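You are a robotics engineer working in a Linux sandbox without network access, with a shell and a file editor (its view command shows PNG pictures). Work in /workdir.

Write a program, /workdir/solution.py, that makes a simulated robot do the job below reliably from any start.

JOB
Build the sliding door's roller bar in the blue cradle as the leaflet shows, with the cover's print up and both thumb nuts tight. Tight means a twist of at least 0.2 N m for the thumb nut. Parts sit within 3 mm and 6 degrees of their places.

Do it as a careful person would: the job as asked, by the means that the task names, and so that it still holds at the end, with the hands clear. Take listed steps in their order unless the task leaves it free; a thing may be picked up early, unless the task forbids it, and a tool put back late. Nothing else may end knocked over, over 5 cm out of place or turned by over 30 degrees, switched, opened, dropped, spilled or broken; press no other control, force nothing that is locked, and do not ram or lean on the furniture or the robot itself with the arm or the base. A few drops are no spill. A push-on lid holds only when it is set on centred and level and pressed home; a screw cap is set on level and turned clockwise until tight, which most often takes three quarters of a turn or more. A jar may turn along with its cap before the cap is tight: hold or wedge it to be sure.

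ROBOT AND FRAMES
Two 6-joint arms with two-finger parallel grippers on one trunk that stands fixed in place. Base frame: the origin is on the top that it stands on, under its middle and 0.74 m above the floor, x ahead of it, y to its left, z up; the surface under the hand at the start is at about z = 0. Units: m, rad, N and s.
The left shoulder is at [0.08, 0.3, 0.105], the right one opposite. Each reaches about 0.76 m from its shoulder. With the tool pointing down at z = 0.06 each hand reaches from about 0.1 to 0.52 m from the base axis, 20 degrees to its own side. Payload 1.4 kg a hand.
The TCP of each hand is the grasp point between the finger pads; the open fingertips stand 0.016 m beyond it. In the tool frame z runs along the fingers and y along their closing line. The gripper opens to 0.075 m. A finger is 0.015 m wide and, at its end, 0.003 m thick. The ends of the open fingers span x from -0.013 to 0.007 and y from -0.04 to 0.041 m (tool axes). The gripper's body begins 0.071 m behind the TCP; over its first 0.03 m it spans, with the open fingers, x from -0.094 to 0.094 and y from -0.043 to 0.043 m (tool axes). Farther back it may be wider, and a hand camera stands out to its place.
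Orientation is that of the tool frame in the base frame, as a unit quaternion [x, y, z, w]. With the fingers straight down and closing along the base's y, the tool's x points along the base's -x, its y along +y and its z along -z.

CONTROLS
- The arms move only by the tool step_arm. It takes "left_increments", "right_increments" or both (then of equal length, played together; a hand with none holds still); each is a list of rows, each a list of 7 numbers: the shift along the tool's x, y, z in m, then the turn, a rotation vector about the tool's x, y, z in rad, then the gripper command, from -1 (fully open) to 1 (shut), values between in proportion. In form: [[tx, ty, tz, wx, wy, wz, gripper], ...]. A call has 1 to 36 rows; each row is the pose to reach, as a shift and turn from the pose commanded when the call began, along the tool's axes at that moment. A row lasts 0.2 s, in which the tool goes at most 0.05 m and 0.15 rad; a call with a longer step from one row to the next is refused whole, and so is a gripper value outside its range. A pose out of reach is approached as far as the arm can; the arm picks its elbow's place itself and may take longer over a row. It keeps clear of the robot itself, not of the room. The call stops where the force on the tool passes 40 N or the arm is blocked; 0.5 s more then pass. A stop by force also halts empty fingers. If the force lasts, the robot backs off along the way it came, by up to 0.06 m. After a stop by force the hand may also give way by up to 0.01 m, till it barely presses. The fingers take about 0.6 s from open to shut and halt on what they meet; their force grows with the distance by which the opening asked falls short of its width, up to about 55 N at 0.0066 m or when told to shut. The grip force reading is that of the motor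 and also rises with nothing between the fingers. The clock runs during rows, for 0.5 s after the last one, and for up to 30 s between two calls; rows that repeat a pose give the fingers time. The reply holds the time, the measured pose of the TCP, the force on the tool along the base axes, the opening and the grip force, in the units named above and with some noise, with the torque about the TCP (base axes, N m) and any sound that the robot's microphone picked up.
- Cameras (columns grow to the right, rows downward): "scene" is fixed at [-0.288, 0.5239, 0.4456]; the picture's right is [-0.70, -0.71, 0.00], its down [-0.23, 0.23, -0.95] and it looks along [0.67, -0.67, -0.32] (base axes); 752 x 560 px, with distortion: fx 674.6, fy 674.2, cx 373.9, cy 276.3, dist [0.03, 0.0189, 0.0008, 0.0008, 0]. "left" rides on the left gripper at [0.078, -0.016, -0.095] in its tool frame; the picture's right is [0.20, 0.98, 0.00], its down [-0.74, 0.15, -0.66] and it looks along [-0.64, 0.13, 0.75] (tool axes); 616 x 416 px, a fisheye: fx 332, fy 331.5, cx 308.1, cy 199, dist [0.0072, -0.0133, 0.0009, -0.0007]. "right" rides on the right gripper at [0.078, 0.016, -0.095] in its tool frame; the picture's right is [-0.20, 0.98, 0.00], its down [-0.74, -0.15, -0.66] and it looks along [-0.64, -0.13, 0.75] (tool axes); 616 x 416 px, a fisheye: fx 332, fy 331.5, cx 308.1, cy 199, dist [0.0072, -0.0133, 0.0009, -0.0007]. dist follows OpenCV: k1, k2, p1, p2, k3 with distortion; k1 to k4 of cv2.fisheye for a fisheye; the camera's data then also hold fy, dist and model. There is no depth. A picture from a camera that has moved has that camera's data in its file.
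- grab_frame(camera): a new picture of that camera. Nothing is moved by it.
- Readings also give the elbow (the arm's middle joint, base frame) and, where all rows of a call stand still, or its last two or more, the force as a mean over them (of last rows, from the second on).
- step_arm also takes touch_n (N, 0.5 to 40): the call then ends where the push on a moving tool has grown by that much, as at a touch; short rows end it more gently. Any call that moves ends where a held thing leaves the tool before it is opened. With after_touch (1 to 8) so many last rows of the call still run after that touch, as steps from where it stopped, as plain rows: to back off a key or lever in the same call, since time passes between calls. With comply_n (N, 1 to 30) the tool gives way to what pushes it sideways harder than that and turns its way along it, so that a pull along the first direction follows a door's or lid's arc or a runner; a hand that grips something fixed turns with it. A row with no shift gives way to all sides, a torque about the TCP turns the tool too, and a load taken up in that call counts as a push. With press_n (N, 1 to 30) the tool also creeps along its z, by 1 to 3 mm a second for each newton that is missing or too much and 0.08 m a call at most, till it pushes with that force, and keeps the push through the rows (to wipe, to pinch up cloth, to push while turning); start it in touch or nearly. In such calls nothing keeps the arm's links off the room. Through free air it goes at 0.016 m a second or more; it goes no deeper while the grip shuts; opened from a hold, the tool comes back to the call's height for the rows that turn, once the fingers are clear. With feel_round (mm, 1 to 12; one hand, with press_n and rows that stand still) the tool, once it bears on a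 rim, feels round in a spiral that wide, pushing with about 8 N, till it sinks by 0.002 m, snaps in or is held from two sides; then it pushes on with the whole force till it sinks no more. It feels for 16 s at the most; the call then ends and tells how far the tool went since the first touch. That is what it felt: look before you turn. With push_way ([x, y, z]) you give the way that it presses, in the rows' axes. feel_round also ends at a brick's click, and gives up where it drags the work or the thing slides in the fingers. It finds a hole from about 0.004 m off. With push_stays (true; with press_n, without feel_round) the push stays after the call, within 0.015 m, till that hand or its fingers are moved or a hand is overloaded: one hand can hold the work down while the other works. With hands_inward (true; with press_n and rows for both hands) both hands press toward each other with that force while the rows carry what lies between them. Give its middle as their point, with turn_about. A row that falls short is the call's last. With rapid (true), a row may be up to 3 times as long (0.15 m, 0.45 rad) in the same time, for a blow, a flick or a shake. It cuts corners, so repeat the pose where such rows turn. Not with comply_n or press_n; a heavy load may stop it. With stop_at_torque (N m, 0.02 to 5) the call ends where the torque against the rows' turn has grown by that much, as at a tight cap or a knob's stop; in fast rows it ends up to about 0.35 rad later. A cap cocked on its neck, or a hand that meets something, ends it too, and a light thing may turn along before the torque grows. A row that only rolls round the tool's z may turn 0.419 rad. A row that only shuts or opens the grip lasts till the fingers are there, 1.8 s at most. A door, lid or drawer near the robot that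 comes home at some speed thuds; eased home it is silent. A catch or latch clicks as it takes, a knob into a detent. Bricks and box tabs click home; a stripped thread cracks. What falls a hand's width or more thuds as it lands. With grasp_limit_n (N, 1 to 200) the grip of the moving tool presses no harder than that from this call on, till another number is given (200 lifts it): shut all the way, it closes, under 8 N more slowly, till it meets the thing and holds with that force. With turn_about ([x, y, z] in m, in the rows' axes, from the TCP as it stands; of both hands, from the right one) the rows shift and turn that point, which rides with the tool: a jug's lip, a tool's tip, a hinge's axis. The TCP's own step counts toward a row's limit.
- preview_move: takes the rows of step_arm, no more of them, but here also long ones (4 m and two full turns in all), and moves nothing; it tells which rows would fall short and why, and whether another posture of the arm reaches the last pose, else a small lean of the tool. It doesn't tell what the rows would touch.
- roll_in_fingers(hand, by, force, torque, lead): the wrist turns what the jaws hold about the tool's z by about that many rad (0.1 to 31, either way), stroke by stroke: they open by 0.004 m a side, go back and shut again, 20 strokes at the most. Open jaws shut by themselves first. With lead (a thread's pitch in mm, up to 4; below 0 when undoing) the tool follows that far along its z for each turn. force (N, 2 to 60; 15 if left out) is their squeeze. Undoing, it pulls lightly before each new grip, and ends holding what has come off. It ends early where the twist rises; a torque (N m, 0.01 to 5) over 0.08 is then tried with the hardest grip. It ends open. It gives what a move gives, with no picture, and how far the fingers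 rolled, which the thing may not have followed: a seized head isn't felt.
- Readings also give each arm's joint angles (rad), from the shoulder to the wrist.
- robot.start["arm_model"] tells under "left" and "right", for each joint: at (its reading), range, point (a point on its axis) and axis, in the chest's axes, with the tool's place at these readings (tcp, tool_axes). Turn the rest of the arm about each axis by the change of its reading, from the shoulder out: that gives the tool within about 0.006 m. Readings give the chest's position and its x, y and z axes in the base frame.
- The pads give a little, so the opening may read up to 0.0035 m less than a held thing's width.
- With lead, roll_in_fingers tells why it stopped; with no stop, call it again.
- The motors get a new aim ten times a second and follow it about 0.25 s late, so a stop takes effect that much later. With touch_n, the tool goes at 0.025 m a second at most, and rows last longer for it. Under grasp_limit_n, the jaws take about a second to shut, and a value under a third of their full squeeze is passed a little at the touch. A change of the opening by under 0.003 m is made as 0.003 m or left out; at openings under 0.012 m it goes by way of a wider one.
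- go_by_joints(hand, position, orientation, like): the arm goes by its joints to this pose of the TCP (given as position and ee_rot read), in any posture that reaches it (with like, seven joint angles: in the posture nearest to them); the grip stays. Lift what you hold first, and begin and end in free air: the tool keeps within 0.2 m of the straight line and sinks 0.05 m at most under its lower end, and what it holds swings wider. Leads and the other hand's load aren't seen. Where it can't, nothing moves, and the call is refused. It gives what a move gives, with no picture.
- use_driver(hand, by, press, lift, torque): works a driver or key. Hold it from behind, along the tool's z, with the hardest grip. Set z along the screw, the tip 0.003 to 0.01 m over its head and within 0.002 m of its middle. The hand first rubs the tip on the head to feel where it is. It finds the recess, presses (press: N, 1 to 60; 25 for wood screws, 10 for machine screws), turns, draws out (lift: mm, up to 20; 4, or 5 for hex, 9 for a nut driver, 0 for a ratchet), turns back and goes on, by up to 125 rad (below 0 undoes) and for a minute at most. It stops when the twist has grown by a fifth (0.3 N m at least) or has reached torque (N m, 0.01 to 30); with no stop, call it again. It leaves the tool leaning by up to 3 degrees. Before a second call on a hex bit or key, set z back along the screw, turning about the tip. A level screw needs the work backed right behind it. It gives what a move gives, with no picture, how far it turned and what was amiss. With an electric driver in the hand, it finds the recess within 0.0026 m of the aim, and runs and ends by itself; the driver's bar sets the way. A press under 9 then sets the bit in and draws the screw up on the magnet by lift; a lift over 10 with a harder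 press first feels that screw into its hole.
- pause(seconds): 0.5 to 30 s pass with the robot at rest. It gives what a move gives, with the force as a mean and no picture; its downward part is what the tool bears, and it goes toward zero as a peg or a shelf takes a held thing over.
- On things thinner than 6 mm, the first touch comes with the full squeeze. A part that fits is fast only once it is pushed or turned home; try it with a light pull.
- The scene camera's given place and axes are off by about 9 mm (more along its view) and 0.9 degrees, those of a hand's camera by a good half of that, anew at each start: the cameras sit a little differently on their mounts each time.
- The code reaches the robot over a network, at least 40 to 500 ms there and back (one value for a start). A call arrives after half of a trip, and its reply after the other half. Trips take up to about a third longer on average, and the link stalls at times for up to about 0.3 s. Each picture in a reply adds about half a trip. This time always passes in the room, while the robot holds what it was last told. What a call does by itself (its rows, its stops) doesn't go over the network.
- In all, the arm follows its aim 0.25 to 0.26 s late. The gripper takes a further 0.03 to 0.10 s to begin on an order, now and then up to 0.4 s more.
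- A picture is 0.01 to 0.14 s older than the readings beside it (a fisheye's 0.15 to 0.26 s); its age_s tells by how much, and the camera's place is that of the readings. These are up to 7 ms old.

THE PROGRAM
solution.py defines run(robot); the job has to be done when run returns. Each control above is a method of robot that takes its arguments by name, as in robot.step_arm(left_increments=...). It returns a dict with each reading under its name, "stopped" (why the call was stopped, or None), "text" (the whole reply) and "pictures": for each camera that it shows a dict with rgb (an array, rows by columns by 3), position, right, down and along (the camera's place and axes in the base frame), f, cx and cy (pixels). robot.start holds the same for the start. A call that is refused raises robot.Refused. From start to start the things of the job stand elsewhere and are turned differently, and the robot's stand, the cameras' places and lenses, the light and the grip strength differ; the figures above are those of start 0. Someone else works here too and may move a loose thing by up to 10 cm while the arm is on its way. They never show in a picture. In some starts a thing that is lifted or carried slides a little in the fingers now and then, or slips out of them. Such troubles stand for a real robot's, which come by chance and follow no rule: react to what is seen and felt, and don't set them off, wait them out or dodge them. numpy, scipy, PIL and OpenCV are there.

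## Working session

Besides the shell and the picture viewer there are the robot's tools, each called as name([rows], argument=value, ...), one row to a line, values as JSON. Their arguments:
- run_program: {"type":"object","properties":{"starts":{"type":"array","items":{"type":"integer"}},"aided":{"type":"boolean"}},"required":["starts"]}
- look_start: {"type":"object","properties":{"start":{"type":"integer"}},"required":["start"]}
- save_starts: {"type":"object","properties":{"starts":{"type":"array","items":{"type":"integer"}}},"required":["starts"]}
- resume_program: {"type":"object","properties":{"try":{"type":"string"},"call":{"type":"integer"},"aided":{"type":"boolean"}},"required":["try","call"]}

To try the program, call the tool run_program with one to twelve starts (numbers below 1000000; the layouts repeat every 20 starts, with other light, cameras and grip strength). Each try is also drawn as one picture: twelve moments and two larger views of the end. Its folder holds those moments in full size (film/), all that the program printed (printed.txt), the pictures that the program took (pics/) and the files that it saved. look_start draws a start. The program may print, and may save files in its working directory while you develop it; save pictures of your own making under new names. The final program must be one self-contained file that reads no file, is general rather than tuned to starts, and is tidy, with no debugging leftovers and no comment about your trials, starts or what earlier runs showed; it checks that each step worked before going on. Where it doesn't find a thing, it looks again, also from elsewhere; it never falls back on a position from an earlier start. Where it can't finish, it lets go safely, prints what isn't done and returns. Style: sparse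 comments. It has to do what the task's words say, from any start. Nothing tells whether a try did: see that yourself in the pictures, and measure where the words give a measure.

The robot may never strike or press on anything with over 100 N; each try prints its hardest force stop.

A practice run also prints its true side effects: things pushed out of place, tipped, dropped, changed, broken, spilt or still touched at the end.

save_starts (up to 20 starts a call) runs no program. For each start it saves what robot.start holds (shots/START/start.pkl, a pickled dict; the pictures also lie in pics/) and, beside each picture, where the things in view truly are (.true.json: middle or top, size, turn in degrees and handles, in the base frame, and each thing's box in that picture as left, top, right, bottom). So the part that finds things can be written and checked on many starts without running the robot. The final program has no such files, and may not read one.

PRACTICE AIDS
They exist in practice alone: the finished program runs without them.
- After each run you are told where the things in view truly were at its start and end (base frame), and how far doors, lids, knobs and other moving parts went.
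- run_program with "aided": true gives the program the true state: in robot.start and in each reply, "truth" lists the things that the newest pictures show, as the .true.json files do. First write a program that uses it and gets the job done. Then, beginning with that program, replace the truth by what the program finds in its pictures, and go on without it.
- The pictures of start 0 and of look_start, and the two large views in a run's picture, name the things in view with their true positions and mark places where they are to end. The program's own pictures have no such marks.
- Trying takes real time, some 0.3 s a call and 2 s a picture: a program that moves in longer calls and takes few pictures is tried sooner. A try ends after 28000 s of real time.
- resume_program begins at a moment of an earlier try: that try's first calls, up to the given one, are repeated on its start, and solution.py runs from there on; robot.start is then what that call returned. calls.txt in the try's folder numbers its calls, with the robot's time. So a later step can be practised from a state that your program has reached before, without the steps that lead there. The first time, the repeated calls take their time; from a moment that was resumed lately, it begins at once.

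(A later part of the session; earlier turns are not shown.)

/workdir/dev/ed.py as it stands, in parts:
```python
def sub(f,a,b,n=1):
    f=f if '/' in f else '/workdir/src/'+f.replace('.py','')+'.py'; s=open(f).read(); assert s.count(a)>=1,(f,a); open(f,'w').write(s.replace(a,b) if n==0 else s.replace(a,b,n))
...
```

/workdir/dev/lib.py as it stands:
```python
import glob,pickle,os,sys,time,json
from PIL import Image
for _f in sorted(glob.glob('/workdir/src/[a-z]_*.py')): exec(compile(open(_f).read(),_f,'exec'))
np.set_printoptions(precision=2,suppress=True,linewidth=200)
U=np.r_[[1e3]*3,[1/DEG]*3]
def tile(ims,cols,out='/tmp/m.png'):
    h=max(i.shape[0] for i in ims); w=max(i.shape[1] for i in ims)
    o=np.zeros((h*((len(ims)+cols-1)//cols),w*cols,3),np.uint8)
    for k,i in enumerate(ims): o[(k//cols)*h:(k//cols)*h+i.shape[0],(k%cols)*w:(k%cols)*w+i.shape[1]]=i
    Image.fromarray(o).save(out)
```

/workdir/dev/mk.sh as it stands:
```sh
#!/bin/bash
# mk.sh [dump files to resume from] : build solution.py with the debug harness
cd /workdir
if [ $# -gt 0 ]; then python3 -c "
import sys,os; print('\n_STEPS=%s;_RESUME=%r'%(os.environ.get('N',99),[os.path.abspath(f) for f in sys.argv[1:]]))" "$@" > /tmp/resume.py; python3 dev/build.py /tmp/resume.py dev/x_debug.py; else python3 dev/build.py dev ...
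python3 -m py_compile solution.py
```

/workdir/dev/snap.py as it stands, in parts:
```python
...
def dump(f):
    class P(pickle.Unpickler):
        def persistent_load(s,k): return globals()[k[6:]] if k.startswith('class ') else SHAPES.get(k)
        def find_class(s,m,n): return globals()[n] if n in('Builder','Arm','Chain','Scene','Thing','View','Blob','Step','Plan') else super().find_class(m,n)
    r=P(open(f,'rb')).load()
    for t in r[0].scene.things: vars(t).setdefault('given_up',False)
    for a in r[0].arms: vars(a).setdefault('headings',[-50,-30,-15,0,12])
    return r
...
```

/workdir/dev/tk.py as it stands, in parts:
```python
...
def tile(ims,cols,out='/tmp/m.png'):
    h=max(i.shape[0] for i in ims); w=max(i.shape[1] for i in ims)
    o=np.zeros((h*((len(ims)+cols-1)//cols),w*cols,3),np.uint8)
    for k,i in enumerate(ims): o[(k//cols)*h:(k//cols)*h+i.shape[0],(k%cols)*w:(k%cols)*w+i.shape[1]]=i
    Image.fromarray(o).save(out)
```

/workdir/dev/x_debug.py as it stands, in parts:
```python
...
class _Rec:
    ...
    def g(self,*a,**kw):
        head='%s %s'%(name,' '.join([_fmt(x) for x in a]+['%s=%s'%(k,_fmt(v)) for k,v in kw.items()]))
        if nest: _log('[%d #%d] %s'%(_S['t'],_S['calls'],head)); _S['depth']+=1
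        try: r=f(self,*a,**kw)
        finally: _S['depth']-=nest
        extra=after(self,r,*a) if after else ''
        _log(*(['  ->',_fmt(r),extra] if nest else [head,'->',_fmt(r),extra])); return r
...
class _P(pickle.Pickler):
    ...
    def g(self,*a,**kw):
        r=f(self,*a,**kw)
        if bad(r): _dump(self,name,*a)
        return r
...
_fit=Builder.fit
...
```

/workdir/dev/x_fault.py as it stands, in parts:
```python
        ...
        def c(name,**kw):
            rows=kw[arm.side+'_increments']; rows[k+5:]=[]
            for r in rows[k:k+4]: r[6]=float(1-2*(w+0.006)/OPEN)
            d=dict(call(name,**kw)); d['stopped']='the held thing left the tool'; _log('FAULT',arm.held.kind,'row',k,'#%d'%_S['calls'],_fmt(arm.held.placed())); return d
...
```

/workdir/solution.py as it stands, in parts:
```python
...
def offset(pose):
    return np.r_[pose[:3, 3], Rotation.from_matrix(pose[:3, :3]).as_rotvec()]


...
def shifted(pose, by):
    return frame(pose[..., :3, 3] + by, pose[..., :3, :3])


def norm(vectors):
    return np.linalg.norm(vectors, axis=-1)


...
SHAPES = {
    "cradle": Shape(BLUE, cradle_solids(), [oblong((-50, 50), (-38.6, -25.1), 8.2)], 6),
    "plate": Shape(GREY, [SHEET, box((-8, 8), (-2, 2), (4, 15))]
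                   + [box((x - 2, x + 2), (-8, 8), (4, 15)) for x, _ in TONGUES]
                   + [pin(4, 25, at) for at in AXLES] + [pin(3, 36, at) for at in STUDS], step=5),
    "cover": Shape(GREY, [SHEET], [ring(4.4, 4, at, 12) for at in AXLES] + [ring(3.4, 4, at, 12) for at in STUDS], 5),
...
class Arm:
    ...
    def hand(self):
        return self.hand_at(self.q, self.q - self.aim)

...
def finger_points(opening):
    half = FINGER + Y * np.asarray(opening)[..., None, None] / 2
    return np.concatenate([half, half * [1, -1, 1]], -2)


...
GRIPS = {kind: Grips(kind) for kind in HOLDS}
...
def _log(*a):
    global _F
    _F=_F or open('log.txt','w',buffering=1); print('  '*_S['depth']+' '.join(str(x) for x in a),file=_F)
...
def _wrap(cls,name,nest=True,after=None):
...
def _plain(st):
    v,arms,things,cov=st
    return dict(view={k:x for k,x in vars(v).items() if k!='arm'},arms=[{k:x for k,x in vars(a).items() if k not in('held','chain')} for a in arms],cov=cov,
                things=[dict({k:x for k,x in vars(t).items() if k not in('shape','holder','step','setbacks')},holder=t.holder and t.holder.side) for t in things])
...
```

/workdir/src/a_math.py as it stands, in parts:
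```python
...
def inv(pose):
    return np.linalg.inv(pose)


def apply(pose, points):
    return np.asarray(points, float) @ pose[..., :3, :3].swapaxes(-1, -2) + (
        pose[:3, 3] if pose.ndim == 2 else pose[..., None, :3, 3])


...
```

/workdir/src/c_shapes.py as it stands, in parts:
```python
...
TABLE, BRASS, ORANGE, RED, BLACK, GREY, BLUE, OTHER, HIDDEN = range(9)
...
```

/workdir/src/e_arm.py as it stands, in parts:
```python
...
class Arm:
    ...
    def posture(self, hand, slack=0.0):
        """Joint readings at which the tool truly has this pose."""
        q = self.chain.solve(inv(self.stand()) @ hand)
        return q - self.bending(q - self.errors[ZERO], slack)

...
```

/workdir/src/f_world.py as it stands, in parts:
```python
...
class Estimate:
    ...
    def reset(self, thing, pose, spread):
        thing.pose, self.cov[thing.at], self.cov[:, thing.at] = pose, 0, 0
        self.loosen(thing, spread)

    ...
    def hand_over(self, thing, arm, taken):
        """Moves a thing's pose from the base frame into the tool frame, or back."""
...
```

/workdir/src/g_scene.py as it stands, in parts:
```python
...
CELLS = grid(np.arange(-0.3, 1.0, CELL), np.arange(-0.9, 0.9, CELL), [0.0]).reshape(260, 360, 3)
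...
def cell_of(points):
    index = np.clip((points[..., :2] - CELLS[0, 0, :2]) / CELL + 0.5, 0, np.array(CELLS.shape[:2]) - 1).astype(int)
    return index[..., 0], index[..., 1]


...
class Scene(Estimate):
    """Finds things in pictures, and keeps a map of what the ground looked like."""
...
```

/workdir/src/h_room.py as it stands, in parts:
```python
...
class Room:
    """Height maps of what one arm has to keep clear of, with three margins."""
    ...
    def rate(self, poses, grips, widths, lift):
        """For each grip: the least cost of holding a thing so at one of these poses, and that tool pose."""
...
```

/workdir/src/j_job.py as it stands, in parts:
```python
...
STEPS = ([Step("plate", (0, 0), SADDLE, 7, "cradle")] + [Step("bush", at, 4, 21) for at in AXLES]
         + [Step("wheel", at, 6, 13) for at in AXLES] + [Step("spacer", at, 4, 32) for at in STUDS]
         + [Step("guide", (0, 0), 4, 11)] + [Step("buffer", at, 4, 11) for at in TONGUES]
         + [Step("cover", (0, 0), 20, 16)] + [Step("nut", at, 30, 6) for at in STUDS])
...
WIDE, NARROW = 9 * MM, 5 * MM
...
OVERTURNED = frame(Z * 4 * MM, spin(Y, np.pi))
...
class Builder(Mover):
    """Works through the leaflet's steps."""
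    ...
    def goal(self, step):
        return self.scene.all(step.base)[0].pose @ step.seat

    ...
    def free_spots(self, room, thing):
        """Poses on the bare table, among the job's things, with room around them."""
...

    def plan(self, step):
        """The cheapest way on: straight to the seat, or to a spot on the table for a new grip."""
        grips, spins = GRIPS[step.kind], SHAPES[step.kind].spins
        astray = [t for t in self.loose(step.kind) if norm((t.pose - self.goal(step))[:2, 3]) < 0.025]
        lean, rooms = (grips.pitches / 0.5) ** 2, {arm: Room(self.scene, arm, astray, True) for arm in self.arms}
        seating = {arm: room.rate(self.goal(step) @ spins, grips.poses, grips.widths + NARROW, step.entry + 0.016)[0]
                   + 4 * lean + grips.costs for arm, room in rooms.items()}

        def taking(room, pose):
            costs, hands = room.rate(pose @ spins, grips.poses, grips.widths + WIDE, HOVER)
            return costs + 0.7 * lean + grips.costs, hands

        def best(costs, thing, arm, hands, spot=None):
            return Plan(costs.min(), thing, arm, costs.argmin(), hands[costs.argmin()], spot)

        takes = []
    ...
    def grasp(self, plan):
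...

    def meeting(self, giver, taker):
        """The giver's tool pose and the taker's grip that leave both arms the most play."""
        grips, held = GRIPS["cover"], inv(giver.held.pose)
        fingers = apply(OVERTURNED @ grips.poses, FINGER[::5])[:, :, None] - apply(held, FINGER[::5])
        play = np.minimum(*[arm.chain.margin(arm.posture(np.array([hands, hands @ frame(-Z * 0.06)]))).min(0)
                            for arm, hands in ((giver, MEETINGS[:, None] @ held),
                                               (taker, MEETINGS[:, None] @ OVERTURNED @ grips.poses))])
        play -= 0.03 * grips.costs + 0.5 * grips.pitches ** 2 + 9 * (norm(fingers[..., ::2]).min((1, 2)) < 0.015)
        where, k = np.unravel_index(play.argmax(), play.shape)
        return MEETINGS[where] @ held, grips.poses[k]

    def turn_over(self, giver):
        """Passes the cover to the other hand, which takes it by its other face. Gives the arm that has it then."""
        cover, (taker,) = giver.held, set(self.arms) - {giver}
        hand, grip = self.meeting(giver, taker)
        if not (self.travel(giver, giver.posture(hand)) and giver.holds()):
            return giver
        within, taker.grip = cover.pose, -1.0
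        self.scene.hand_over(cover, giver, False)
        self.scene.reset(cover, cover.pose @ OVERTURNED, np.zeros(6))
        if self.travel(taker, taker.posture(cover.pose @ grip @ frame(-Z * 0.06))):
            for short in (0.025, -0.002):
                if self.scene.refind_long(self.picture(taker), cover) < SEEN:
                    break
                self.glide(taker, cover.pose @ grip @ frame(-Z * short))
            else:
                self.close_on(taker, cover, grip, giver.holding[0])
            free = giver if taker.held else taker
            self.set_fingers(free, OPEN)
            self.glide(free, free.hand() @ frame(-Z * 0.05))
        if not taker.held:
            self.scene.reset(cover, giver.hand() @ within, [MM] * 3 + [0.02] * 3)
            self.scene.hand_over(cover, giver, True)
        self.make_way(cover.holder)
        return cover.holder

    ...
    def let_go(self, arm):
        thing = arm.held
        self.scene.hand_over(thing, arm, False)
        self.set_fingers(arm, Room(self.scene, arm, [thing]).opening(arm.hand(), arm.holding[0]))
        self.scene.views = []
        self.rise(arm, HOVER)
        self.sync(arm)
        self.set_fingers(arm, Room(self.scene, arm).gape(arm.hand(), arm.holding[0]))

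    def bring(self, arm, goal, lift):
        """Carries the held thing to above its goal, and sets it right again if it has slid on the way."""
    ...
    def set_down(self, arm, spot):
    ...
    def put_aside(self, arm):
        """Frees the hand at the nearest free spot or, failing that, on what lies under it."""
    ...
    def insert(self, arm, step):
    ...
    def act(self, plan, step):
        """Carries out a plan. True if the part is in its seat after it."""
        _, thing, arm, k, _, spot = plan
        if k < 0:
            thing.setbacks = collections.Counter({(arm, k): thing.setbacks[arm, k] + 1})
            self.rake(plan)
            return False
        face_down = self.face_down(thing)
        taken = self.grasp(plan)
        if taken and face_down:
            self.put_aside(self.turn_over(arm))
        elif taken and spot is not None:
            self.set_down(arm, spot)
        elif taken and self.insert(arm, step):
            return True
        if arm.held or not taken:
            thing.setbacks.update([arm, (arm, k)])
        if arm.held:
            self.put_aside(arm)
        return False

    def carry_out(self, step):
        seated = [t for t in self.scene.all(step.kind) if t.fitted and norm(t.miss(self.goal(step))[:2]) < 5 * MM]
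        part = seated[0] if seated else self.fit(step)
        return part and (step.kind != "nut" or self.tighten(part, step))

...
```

```bash
cd /workdir && cat > dev/t49.py <<'E'
from snap import *
ims=[]
for run in sys.argv[1:]:
    for f in glob.glob(run+'/dump_*_fit.pkl'):
        b,(k,)=dump(f)
        if k==14: break
    for key,v in vars(Scene(b.arms)).items(): vars(b.scene).setdefault(key,v)
    p=b.plan(STEPS[14]); g=p.arm; t,=set(b.arms)-{g}; c=p.thing; c0=c.pose
    t.q=t.aim=t.park; g.q=g.aim=g.posture(p.hand); b.scene.hand_over(c,g,True); g.width=0.046; g.grip=1
    h,grip=b.meeting(g,t); g.q=g.aim=g.posture(h)
    b.scene.hand_over(c,g,False); b.scene.reset(c,c.pose@OVERTURNED,np.zeros(6))
    t.q=t.aim=t.posture(c.pose@grip); b.scene.hand_over(c,t,True); t.holding=.046,.046; g.q=g.aim=g.park
    room=Room(b.scene,t); spots=b.free_spots(room,c)
    ok=[np.isfinite(room.rate(spot@c.shape.spins,inv(c.pose)[None],np.array([.051]),.02)[0][0]) for spot in spots]
    direct=room.rate(b.goal(STEPS[14])@c.shape.spins,inv(c.pose)[None],np.array([.051]),.032)[0]
    print(run[-3:],(grip[:3,3]*1e3).round(1),len(spots),sum(ok),direct)
    v=b.scene.votes; im=np.zeros(CELLS.shape[:2]+(3,),np.uint8); im[...,1]=120*(v[...,TABLE]>0.7*v.sum(2)); im[...,0]=np.clip(cv2.resize(room.wide,CELLS.shape[1::-1])*8000,0,255)
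    for s,o in zip(spots,ok): im[cell_of(s[:3,3])]=(255,255,255) if o else (0,0,255)
    im[cell_of(apply(c0,c.shape.points))]=(0,255,255)
    ims.append(cv2.resize(im[40:220,40:320][::-1,::-1],None,fx=1.6,fy=1.6,interpolation=0))
tile(ims,3)
E
export OMP_NUM_THREADS=1; python3 dev/t49.py runs/031_start{102,110,111,114,116,113}
```

```text
102 [37.4  0.  14.2] 48 0 [inf]
110 [-42.2   0.   13.6] 0 0 [inf]
111 [-35.3  -0.   14. ] 614 0 [inf]
114 [56.1  0.  13.8] 92 0 [inf]
116 [35.3  0.  14. ] 50 0 [inf]
113 [36.2  0.  14.2] 30 14 [inf]
```

View /tmp/m.png

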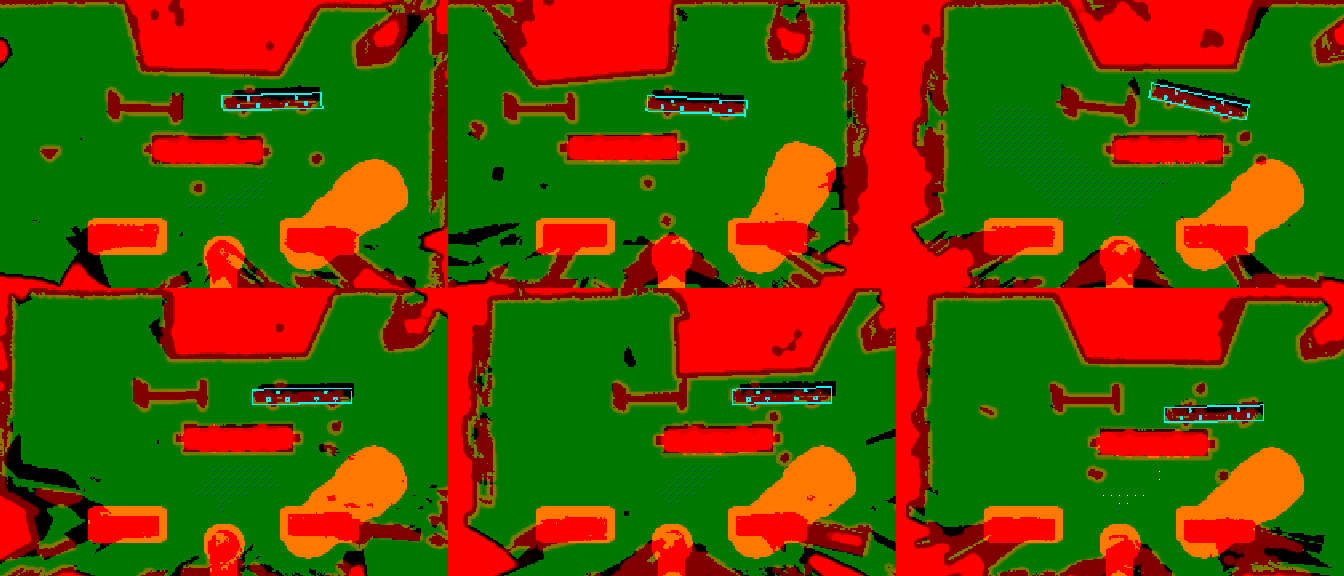

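```bash
cd /workdir && cat dev/ed.py && python3 - <<'E'
import sys; sys.path.insert(0,'dev')
from ed import *
f='src/j_job.py'
sub(f,'''    def plan(self, step):
''','''    def seating(self, room, step):
        """What it costs to put a part in its seat, for each grip."""
        grips, poses = GRIPS[step.kind], self.goal(step) @ SHAPES[step.kind].spins
        costs = room.rate(poses, grips.poses, grips.widths + NARROW, step.entry + 0.016)[0]
        return costs + 16 * grips.pitches ** 2 + grips.costs

    def plan(self, step):
''')
sub(f,'''        lean, rooms = (grips.pitches / 0.5) ** 2, {arm: Room(self.scene, arm, astray, True) for arm in self.arms}
        seating = {arm: room.rate(self.goal(step) @ spins, grips.poses, grips.widths + NARROW, step.entry + 0.016)[0]
                   + 4 * lean + grips.costs for arm, room in rooms.items()}
''','''        rooms = {arm: Room(self.scene, arm, astray, True) for arm in self.arms}
        seating = {arm: self.seating(room, step) for arm, room in rooms.items()}
''')
sub(f,"costs + 0.7 * lean + grips.costs","costs + 2.8 * grips.pitches ** 2 + grips.costs")
sub(f,"def meeting(self, giver, taker):","def meeting(self, giver, taker, step):")
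sub(f,"        play -= 0.03 * grips.costs + 0.5 * grips.pitches ** 2 + 9 * (norm(fingers[..., ::2]).min((1, 2)) < 0.015)\n",
"""        play -= 0.03 * grips.costs + 0.5 * grips.pitches ** 2 + 9 * (norm(fingers[..., ::2]).min((1, 2)) < 0.015)
        play -= 0.01 * np.minimum(self.seating(Room(self.scene, taker, parked=True), step), 40)
""")
sub(f,'''    def turn_over(self, giver):
        """Passes the cover to the other hand, which takes it by its other face. Gives the arm that has it then."""''',
'''    def turn_over(self, giver, step):
        """Passes the cover to the other hand, which takes it by its other face. Gives the arm that has it then."""''')
sub(f,"self.meeting(giver, taker)","self.meeting(giver, taker, step)")
sub(f,'''        thing = arm.held
        if self.bring(arm, spot, 0.02)''','''        thing = arm.held
        spot = shifted(spot, -Z * apply(spot @ inv(thing.pose), finger_points(arm.width))[:, 2].min(initial=0))
        if self.bring(arm, spot, 0.02)''')
sub(f,'''        face_down = self.face_down(thing)
        taken = self.grasp(plan)
        if taken and face_down:
            self.put_aside(self.turn_over(arm))
        elif taken and spot is not None:
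            self.set_down(arm, spot)
        elif taken and self.insert(arm, step):
            return True
''','''        face_down = self.face_down(thing)
        taken = self.grasp(plan)
        if taken and face_down:
            arm, spot = self.turn_over(arm, step), None
            face_down = arm is plan.arm
        if taken and spot is not None:
            self.set_down(arm, spot)
        elif taken and not face_down and self.insert(arm, step):
            return True
''')
E
sed -i 's/b.meeting(g,t)/b.meeting(g,t,STEPS[14])/' dev/t48.py dev/t49.py; export OMP_NUM_THREADS=1; python3 dev/t49.py runs/031_start*
cat > dev/x_flip.py <<'E'


# test harness only: takes the cover for upside-down once
_fd=Builder.face_down
def _fd2(s,t):
    r=_fd(s,t)
    if t.kind=='cover':
        _log('face_down',r)
        if not _S.get('flipped'): _S['flipped']=1; return True
    return r
Builder.face_down=_fd2
STEPS=[STEPS[i] for i in (0,9,10,14)]
_wrap(Builder,'turn_over'); _wrap(Mover,'glide',False,lambda s,r,a,h:'miss %s'%(offset(inv(h)@a.hand())*_U)); _wrap(Builder,'close_on',False,lambda s,r,a,t,g,w:'w %.1f off %s'%(a.width*1e3,offset(t.pose@g)*_U if r else ''))
_rl=Scene.refind_long
def _rl2(s,view,t):
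    v=copy.copy(view); v.rgb=v.colours=None; v.blobs=[]; p=t.pose
    pickle.dump((_S['calls'],view.arm.side,_S['pic'][view.arm.side],pickle.dumps(_plain((v,s.arms,s.things,s.cov.astype(np.float32))))),_S['sf']); _S['sf'].flush()
    r=_rl(s,view,t); _log('refind_long #%d'%_S['calls'],r,offset(inv(p)@t.pose)*_U); return r
Scene.refind_long=_rl2
PATIENCE=300
def _as(s):
    while s.steps:
        try: ok=s.carry_out(s.steps[0])
        except Exception: ok=False
        if not ok: break
        s.steps.pop(0)
Builder.assemble=_as
E
dev/mk.sh; cat dev/x_flip.py >> solution.py; python3 -m py_compile solution.py
```

```text
def sub(f,a,b,n=1):
    f=f if '/' in f else '/workdir/src/'+f.replace('.py','')+'.py'; s=open(f).read(); assert s.count(a)>=1,(f,a); open(f,'w').write(s.replace(a,b) if n==0 else s.replace(a,b,n))
def between(f,a,b,new):
    f=f if '/' in f else '/workdir/src/'+f.replace('.py','')+'.py'; s=open(f).read(); i=s.index(a); j=s.index(b,i+1) if b else len(s); open(f,'w').write(s[:i]+new+s[j:])
102 [-41.2   0.   17.8] 48 23 [0.73]
105 [-41.2   0.   17.8] 104 48 [0.71]
108 [-45.5   0.   17.5] 46 16 [0.85]
110 [-39.5   0.   16.9] 0 0 [0.9]
111 [-44.7   0.   17.9] 616 279 [0.5]
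112 [37.8  0.  17.5] 44 21 [2.37]
113 [36.2  0.  18.1] 30 14 [0.61]
114 [36.2  0.  18.1] 92 45 [0.52]
116 [35.3  0.  17.9] 50 25 [0.63]
119 [-39.5   0.   13. ] 114 32 [inf]
```

run_program(starts=[140,142,143,145,148,150,157,159], aided=true)

```text
start 140: the program ran to its end; ended at 570 s after 214 calls; force stops 0; side effects: none; picture: runs/033_start140/film.png
truly, at the start (base frame, m): axle plate middle [0.462, 0.161, 0.025], turned 23.0 degrees; flanged bush middle [0.508, -0.205, 0.008], turned 106.0 degrees; grooved wheel middle [0.365, -0.543, 0.006], turned -167.0 degrees; flanged bush middle [0.191, -0.089, 0.008], turned -120.0 degrees; grooved wheel middle [0.301, -0.465, 0.006], turned 160.0 degrees; flanged bush middle [0.491, -0.152, 0.008], turned -21.0 degrees; grooved wheel middle [0.244, -0.164, 0.006], turned -9.0 degrees; flanged bush middle [0.158, -0.021, 0.008], turned -129.0 degrees; grooved wheel middle [0.14, -0.348, 0.006], turned 32.0 degrees; spacer sleeve middle [0.285, 0.104, 0.008], turned 63.0 degrees; end buffer middle [0.217, 0.191, 0.008], turned 30.0 degrees; spacer sleeve middle [0.266, 0.022, 0.008], turned 147.0 degrees; end buffer middle [0.398, 0.21, 0.008], turned -3.0 degrees; track guide middle [0.243, -0.622, 0.008], turned 15.0 degrees; cover plate middle [0.476, -0.42, 0.016], turned -81.0 degrees; thumb nut middle [0.435, -0.199, 0.007], turned 170.0 degrees
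truly, at the end (base frame, m): axle plate middle [0.329, -0.2, 0.042], turned -90.0 degrees; flanged bush middle [0.508, -0.205, 0.008], turned 106.0 degrees; grooved wheel middle [0.365, -0.543, 0.006], turned -167.0 degrees; flanged bush middle [0.191, -0.089, 0.008], turned -120.0 degrees; grooved wheel middle [0.301, -0.465, 0.006], turned 160.0 degrees; flanged bush middle [0.491, -0.152, 0.008], turned -21.0 degrees; grooved wheel middle [0.244, -0.164, 0.006], turned -9.0 degrees; flanged bush middle [0.158, -0.021, 0.008], turned -129.0 degrees; grooved wheel middle [0.14, -0.348, 0.006], turned 32.0 degrees; spacer sleeve middle [0.342, -0.276, 0.036], turned 1.0 degrees; end buffer middle [0.217, 0.191, 0.008], turned 30.0 degrees; end buffer middle [0.398, 0.21, 0.008], turned -3.0 degrees; track guide middle [0.243, -0.622, 0.008], turned 15.0 degrees; cover plate middle [0.329, -0.201, 0.045], turned -90.0 degrees; thumb nut middle [0.435, -0.199, 0.007], turned 170.0 degrees; thumb nut middle [0.279, -0.521, 0.007], turned 91.0 degrees
The roller bar is built and both nuts are tight.
calls 214 pics 62 sim 570 cpu 53

start 142: the program ran to its end; ended at 522 s after 192 calls; force stops 0; side effects: none; picture: runs/033_start142/film.png
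truly, at the start (base frame, m): axle plate middle [0.334, 0.41, 0.018], turned 45.0 degrees; flanged bush middle [0.602, 0.297, 0.008], turned 13.0 degrees; grooved wheel middle [0.384, -0.418, 0.006], turned -29.0 degrees; flanged bush middle [0.073, 0.455, 0.008], turned -72.0 degrees; grooved wheel middle [0.402, -0.253, 0.006], turned -40.0 degrees; flanged bush middle [0.429, 0.08, 0.008], turned 8.0 degrees; grooved wheel middle [0.229, -0.049, 0.006], turned -75.0 degrees; flanged bush middle [0.486, 0.093, 0.008], turned -50.0 degrees; grooved wheel middle [0.172, -0.326, 0.006], turned 76.0 degrees; spacer sleeve middle [0.066, 0.122, 0.008], turned 34.0 degrees; end buffer middle [0.079, 0.056, 0.008], turned -135.0 degrees; spacer sleeve middle [0.19, 0.243, 0.008], turned 95.0 degrees; end buffer middle [0.298, 0.442, 0.008], turned -135.0 degrees; track guide middle [0.379, -0.172, 0.008], turned 13.0 degrees; cover plate middle [0.485, -0.15, 0.016], turned -87.0 degrees; thumb nut middle [0.212, 0.079, 0.007], turned -22.0 degrees
truly, at the end (base frame, m): axle plate middle [0.329, 0.049, 0.042], turned -90.0 degrees; flanged bush middle [0.602, 0.297, 0.008], turned 13.0 degrees; grooved wheel middle [0.384, -0.418, 0.006], turned -29.0 degrees; flanged bush middle [0.073, 0.455, 0.008], turned -72.0 degrees; grooved wheel middle [0.402, -0.253, 0.006], turned -40.0 degrees; flanged bush middle [0.429, 0.08, 0.008], turned 8.0 degrees; grooved wheel middle [0.229, -0.049, 0.006], turned -75.0 degrees; flanged bush middle [0.486, 0.093, 0.008], turned -50.0 degrees; grooved wheel middle [0.172, -0.326, 0.006], turned 76.0 degrees; end buffer middle [0.079, 0.056, 0.008], turned -135.0 degrees; end buffer middle [0.298, 0.442, 0.008], turned -135.0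 degrees; track guide middle [0.379, -0.172, 0.008], turned 13.0 degrees; cover plate middle [0.329, 0.049, 0.045], turned -90.0 degrees; thumb nut middle [0.212, 0.079, 0.007], turned -22.0 degrees; thumb nut middle [0.307, -0.291, 0.007], turned 13.0 degrees; plate rest middle [0.454, 0.242, 0.007], turned -91.0 degrees
Not done: cover.
calls 192 pics 56 sim 522 cpu 48

start 143: the program ran to its end; ended at 649 s after 224 calls; force stops 0; side effects: none; picture: runs/033_start143/film.png
truly, at the start (base frame, m): axle plate middle [0.397, 0.214, 0.029], turned 74.0 degrees; flanged bush middle [0.355, 0.093, 0.008], turned -144.0 degrees; grooved wheel middle [0.318, -0.53, 0.006], turned -26.0 degrees; flanged bush middle [0.245, 0.169, 0.008], turned -80.0 degrees; grooved wheel middle [0.175, -0.145, 0.006], turned -134.0 degrees; flanged bush middle [0.5, 0.144, 0.008], turned -68.0 degrees; grooved wheel middle [0.415, -0.556, 0.006], turned -61.0 degrees; flanged bush middle [0.394, -0.186, 0.008], turned 110.0 degrees; grooved wheel middle [0.129, -0.439, 0.006], turned -45.0 degrees; end buffer middle [0.249, -0.183, 0.008], turned -58.0 degrees; spacer sleeve middle [0.178, 0.222, 0.008], turned 156.0 degrees; end buffer middle [0.528, -0.139, 0.008], turned -172.0 degrees; track guide middle [0.094, -0.149, 0.008], turned -154.0 degrees; cover plate middle [0.494, -0.38, 0.016], turned -91.0 degrees; thumb nut middle [0.436, -0.139, 0.007], turned 41.0 degrees; thumb nut middle [0.286, -0.436, 0.007], turned 34.0 degrees
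truly, at the end (base frame, m): axle plate middle [0.33, -0.149, 0.042], turned -90.0 degrees; flanged bush middle [0.355, 0.093, 0.008], turned -144.0 degrees; grooved wheel middle [0.318, -0.53, 0.006], turned -26.0 degrees; flanged bush middle [0.245, 0.169, 0.008], turned -80.0 degrees; grooved wheel middle [0.175, -0.145, 0.006], turned -134.0 degrees; flanged bush middle [0.5, 0.144, 0.008], turned -68.0 degrees; grooved wheel middle [0.415, -0.556, 0.006], turned -61.0 degrees; flanged bush middle [0.394, -0.186, 0.008], turned 110.0 degrees; grooved wheel middle [0.129, -0.439, 0.006], turned -45.0 degrees; spacer sleeve middle [0.343, -0.225, 0.036], turned -123.0 degrees; end buffer middle [0.249, -0.183, 0.008], turned -58.0 degrees; end buffer middle [0.528, -0.139, 0.008], turned -172.0 degrees; track guide middle [0.094, -0.149, 0.008], turned -154.0 degrees; cover plate middle [0.329, -0.149, 0.045], turned -90.0 degrees; thumb nut middle [0.436, -0.139, 0.007], turned 41.0 degrees; thumb nut middle [0.286, -0.436, 0.007], turned 34.0 degrees
Not done: cover.
calls 224 pics 61 sim 648 cpu 51

start 145: the program ran to its end; ended at 519 s after 182 calls; force stops 0; side effects: none; picture: runs/033_start145/film.png
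truly, at the start (base frame, m): axle plate middle [0.412, 0.184, 0.022], turned 145.0 degrees; flanged bush middle [0.451, -0.049, 0.008], turned 9.0 degrees; grooved wheel middle [0.3, -0.354, 0.006], turned -118.0 degrees; flanged bush middle [0.191, -0.03, 0.008], turned 165.0 degrees; grooved wheel middle [0.15, -0.107, 0.006], turned 79.0 degrees; flanged bush middle [0.392, 0.395, 0.008], turned 166.0 degrees; grooved wheel middle [0.241, -0.206, 0.006], turned -94.0 degrees; grooved wheel middle [0.265, -0.434, 0.006], turned -158.0 degrees; spacer sleeve middle [0.204, 0.058, 0.008], turned 120.0 degrees; end buffer middle [0.095, 0.134, 0.008], turned -91.0 degrees; track guide middle [0.251, -0.092, 0.008], turned 149.0 degrees; cover plate middle [0.48, -0.232, 0.016], turned -102.0 degrees; thumb nut middle [0.392, -0.256, 0.007], turned 34.0 degrees; thumb nut middle [0.372, -0.406, 0.007], turned 42.0 degrees; plate rest middle [0.48, -0.232, 0.007], turned -102.0 degrees; plate rest middle [0.46, 0.15, 0.007], turned -90.0 degrees
truly, at the end (base frame, m): axle plate middle [0.33, -0.05, 0.042], turned -90.0 degrees; flanged bush middle [0.469, -0.041, 0.008], turned 21.0 degrees; grooved wheel middle [0.3, -0.354, 0.006], turned -118.0 degrees; flanged bush middle [0.191, -0.03, 0.008], turned 165.0 degrees; grooved wheel middle [0.15, -0.107, 0.006], turned 79.0 degrees; flanged bush middle [0.392, 0.395, 0.008], turned 166.0 degrees; grooved wheel middle [0.241, -0.206, 0.006], turned -94.0 degrees; grooved wheel middle [0.265, -0.434, 0.006], turned -158.0 degrees; end buffer middle [0.095, 0.134, 0.008], turned -91.0 degrees; spacer sleeve middle [0.342, -0.124, 0.036], turned 83.0 degrees; end buffer middle [0.215, 0.151, 0.008], turned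 159.0 degrees; track guide middle [0.251, -0.092, 0.008], turned 149.0 degrees; cover plate middle [0.329, -0.05, 0.045], turned -90.0 degrees; thumb nut middle [0.392, -0.256, 0.007], turned 34.0 degrees; thumb nut middle [0.372, -0.406, 0.007], turned 42.0 degrees; plate rest middle [0.472, -0.235, 0.007], turned -103.0 degrees
The roller bar is built and both nuts are tight.
calls 182 pics 52 sim 518 cpu 44

start 148: the program ran to its end; ended at 528 s after 203 calls; force stops 0; side effects: none; picture: runs/033_start148/film.png
truly, at the start (base frame, m): axle plate middle [0.256, -0.111, 0.023], turned 102.0 degrees; flanged bush middle [0.352, 0.151, 0.008], turned -47.0 degrees; grooved wheel middle [0.275, -0.479, 0.006], turned 93.0 degrees; flanged bush middle [0.101, 0.025, 0.008], turned -108.0 degrees; grooved wheel middle [0.206, -0.365, 0.006], turned -42.0 degrees; flanged bush middle [0.502, 0.108, 0.008], turned 171.0 degrees; grooved wheel middle [0.233, -0.28, 0.006], turned -169.0 degrees; flanged bush middle [0.124, 0.069, 0.008], turned 149.0 degrees; grooved wheel middle [0.369, -0.681, 0.006], turned 71.0 degrees; spacer sleeve middle [0.115, 0.169, 0.008], turned 171.0 degrees; end buffer middle [0.396, 0.002, 0.008], turned -178.0 degrees; spacer sleeve middle [0.202, 0.102, 0.008], turned -160.0 degrees; end buffer middle [0.407, 0.191, 0.008], turned 114.0 degrees; track guide middle [0.182, -0.606, 0.008], turned -105.0 degrees; cover plate middle [0.442, -0.329, 0.016], turned -95.0 degrees; thumb nut middle [0.175, -0.42, 0.007], turned 11.0 degrees
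truly, at the end (base frame, m): axle plate middle [0.329, -0.25, 0.042], turned -90.0 degrees; flanged bush middle [0.352, 0.151, 0.008], turned -47.0 degrees; grooved wheel middle [0.275, -0.479, 0.006], turned 93.0 degrees; flanged bush middle [0.101, 0.025, 0.008], turned -108.0 degrees; grooved wheel middle [0.206, -0.365, 0.006], turned -42.0 degrees; flanged bush middle [0.502, 0.108, 0.008], turned 171.0 degrees; grooved wheel middle [0.233, -0.28, 0.006], turned -169.0 degrees; flanged bush middle [0.124, 0.069, 0.008], turned 149.0 degrees; grooved wheel middle [0.369, -0.681, 0.006], turned 71.0 degrees; spacer sleeve middle [0.341, -0.324, 0.036], turned 65.0 degrees; end buffer middle [0.396, 0.002, 0.008], turned -178.0 degrees; end buffer middle [0.407, 0.191, 0.008], turned 114.0 degrees; track guide middle [0.182, -0.606, 0.008], turned -105.0 degrees; cover plate middle [0.329, -0.249, 0.045], turned -90.0 degrees; thumb nut middle [0.175, -0.42, 0.007], turned 11.0 degrees; thumb nut middle [0.361, -0.614, 0.007], turned 16.0 degrees
Not done: cover.
calls 203 pics 60 sim 528 cpu 42

start 150: the program ran to its end; ended at 561 s after 203 calls; force stops 0; side effects: none; picture: runs/033_start150/film.png
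truly, at the start (base frame, m): axle plate middle [0.347, 0.535, 0.029], turned -118.0 degrees; flanged bush middle [0.148, 0.284, 0.008], turned 55.0 degrees; grooved wheel middle [0.141, -0.166, 0.006], turned -39.0 degrees; grooved wheel middle [0.185, -0.298, 0.006], turned -77.0 degrees; flanged bush middle [0.167, 0.121, 0.008], turned -39.0 degrees; grooved wheel middle [0.325, -0.215, 0.006], turned -34.0 degrees; flanged bush middle [0.26, 0.392, 0.008], turned 47.0 degrees; grooved wheel middle [0.225, -0.12, 0.006], turned -133.0 degrees; end buffer middle [0.253, 0.535, 0.008], turned -104.0 degrees; spacer sleeve middle [0.21, 0.394, 0.008], turned -80.0 degrees; end buffer middle [0.383, 0.597, 0.008], turned -121.0 degrees; track guide middle [0.244, 0.253, 0.008], turned 151.0 degrees; cover plate middle [0.46, -0.081, 0.016], turned -93.0 degrees; thumb nut middle [0.101, 0.013, 0.007], turned -140.0 degrees; thumb nut middle [0.219, 0.073, 0.007], turned -4.0 degrees; plate rest middle [0.451, 0.395, 0.007], turned -89.0 degrees
truly, at the end (base frame, m): axle plate middle [0.33, 0.149, 0.042], turned -90.0 degrees; flanged bush middle [0.148, 0.284, 0.008], turned 55.0 degrees; grooved wheel middle [0.141, -0.166, 0.006], turned -39.0 degrees; flanged bush middle [0.163, 0.18, 0.008], turned 4.0 degrees; grooved wheel middle [0.185, -0.298, 0.006], turned -77.0 degrees; flanged bush middle [0.167, 0.121, 0.008], turned -39.0 degrees; grooved wheel middle [0.325, -0.215, 0.006], turned -34.0 degrees; flanged bush middle [0.26, 0.392, 0.008], turned 47.0 degrees; grooved wheel middle [0.225, -0.12, 0.006], turned -133.0 degrees; spacer sleeve middle [0.342, 0.224, 0.036], turned -76.0 degrees; end buffer middle [0.253, 0.535, 0.008], turned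 -104.0 degrees; end buffer middle [0.382, 0.598, 0.008], turned -121.0 degrees; track guide middle [0.244, 0.253, 0.008], turned 151.0 degrees; cover plate middle [0.329, 0.149, 0.045], turned -90.0 degrees; thumb nut middle [0.101, 0.013, 0.007], turned -140.0 degrees; thumb nut middle [0.219, 0.073, 0.007], turned -4.0 degrees
Not done: cover.
calls 203 pics 60 sim 561 cpu 51

start 157: the program ran to its end; ended at 648 s after 234 calls; force stops 0; side effects: none; picture: runs/033_start157/film.png
truly, at the start (base frame, m): axle plate middle [0.668, 0.528, 0.018], turned -22.0 degrees; flanged bush middle [0.631, 0.329, 0.008], turned -130.0 degrees; grooved wheel middle [0.3, 0.177, 0.006], turned -121.0 degrees; flanged bush middle [0.501, 0.168, 0.008], turned -135.0 degrees; grooved wheel middle [0.035, 0.114, 0.006], turned -8.0 degrees; flanged bush middle [0.362, 0.323, 0.008], turned 56.0 degrees; grooved wheel middle [0.233, 0.127, 0.006], turned 140.0 degrees; flanged bush middle [0.481, 0.408, 0.008], turned -54.0 degrees; grooved wheel middle [0.265, 0.271, 0.006], turned 117.0 degrees; spacer sleeve middle [0.558, 0.382, 0.008], turned 150.0 degrees; end buffer middle [0.523, 0.482, 0.008], turned -135.0 degrees; spacer sleeve middle [0.43, 0.412, 0.008], turned 126.0 degrees; end buffer middle [0.354, 0.452, 0.008], turned -161.0 degrees; track guide middle [0.415, 0.301, 0.008], turned 108.0 degrees; cover plate middle [0.335, -0.036, 0.016], turned -153.0 degrees; thumb nut middle [0.474, 0.1, 0.007], turned 148.0 degrees
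truly, at the end (base frame, m): axle plate middle [0.41, 0.156, 0.042], turned -135.0 degrees; flanged bush middle [0.631, 0.329, 0.008], turned -130.0 degrees; grooved wheel middle [0.3, 0.177, 0.006], turned -121.0 degrees; flanged bush middle [0.501, 0.168, 0.008], turned -135.0 degrees; grooved wheel middle [0.035, 0.114, 0.006], turned -8.0 degrees; flanged bush middle [0.362, 0.323, 0.008], turned 56.0 degrees; grooved wheel middle [0.233, 0.127, 0.006], turned 140.0 degrees; flanged bush middle [0.481, 0.408, 0.008], turned -54.0 degrees; grooved wheel middle [0.265, 0.271, 0.006], turned 117.0 degrees; spacer sleeve middle [0.365, 0.094, 0.036], turned 105.0 degrees; end buffer middle [0.523, 0.475, 0.008], turned -131.0 degrees; spacer sleeve middle [0.471, 0.2, 0.036], turned 96.0 degrees; end buffer middle [0.354, 0.452, 0.008], turned -161.0 degrees; track guide middle [0.415, 0.301, 0.008], turned 108.0 degrees; cover plate middle [0.185, 0.098, 0.002], turned -93.0 degrees; thumb nut middle [0.474, 0.1, 0.007], turned 148.0 degrees
Not done: cover.
calls 234 pics 64 sim 648 cpu 66

start 159: the program ran to its end; ended at 535 s after 204 calls; force stops 0; side effects: none; picture: runs/033_start159/film.png
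truly, at the start (base frame, m): axle plate middle [0.301, 0.104, 0.028], turned -57.0 degrees; flanged bush middle [0.307, -0.172, 0.008], turned -6.0 degrees; grooved wheel middle [0.45, -0.068, 0.006], turned 147.0 degrees; flanged bush middle [0.105, 0.075, 0.008], turned -139.0 degrees; grooved wheel middle [0.57, -0.49, 0.006], turned -25.0 degrees; flanged bush middle [0.195, -0.191, 0.008], turned -31.0 degrees; grooved wheel middle [0.31, -0.353, 0.006], turned 108.0 degrees; flanged bush middle [0.241, -0.318, 0.008], turned 143.0 degrees; grooved wheel middle [0.726, -0.406, 0.006], turned 131.0 degrees; spacer sleeve middle [0.146, -0.09, 0.008], turned -93.0 degrees; end buffer middle [0.185, -0.063, 0.008], turned -18.0 degrees; spacer sleeve middle [0.054, -0.083, 0.008], turned -121.0 degrees; end buffer middle [0.131, 0.133, 0.008], turned 8.0 degrees; track guide middle [0.356, -0.23, 0.008], turned -130.0 degrees; cover plate middle [0.643, -0.205, 0.016], turned -45.0 degrees; thumb nut middle [0.5, -0.153, 0.007], turned 72.0 degrees
truly, at the end (base frame, m): axle plate middle [0.41, -0.156, 0.042], turned -45.0 degrees; flanged bush middle [0.307, -0.172, 0.008], turned -6.0 degrees; grooved wheel middle [0.45, -0.068, 0.006], turned 147.0 degrees; flanged bush middle [0.105, 0.075, 0.008], turned -139.0 degrees; grooved wheel middle [0.57, -0.49, 0.006], turned -25.0 degrees; flanged bush middle [0.195, -0.191, 0.008], turned -31.0 degrees; grooved wheel middle [0.31, -0.353, 0.006], turned 108.0 degrees; flanged bush middle [0.241, -0.318, 0.008], turned 143.0 degrees; grooved wheel middle [0.726, -0.406, 0.006], turned 131.0 degrees; spacer sleeve middle [0.366, -0.094, 0.036], turned -91.0 degrees; end buffer middle [0.185, -0.063,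 0.008], turned -18.0 degrees; end buffer middle [0.131, 0.133, 0.008], turned 8.0 degrees; track guide middle [0.356, -0.23, 0.008], turned -130.0 degrees; cover plate middle [0.41, -0.156, 0.045], turned -45.0 degrees; thumb nut middle [0.5, -0.153, 0.007], turned 72.0 degrees; thumb nut middle [0.467, -0.385, 0.007], turned 74.0 degrees
Not done: cover.
calls 204 pics 61 sim 535 cpu 55
```

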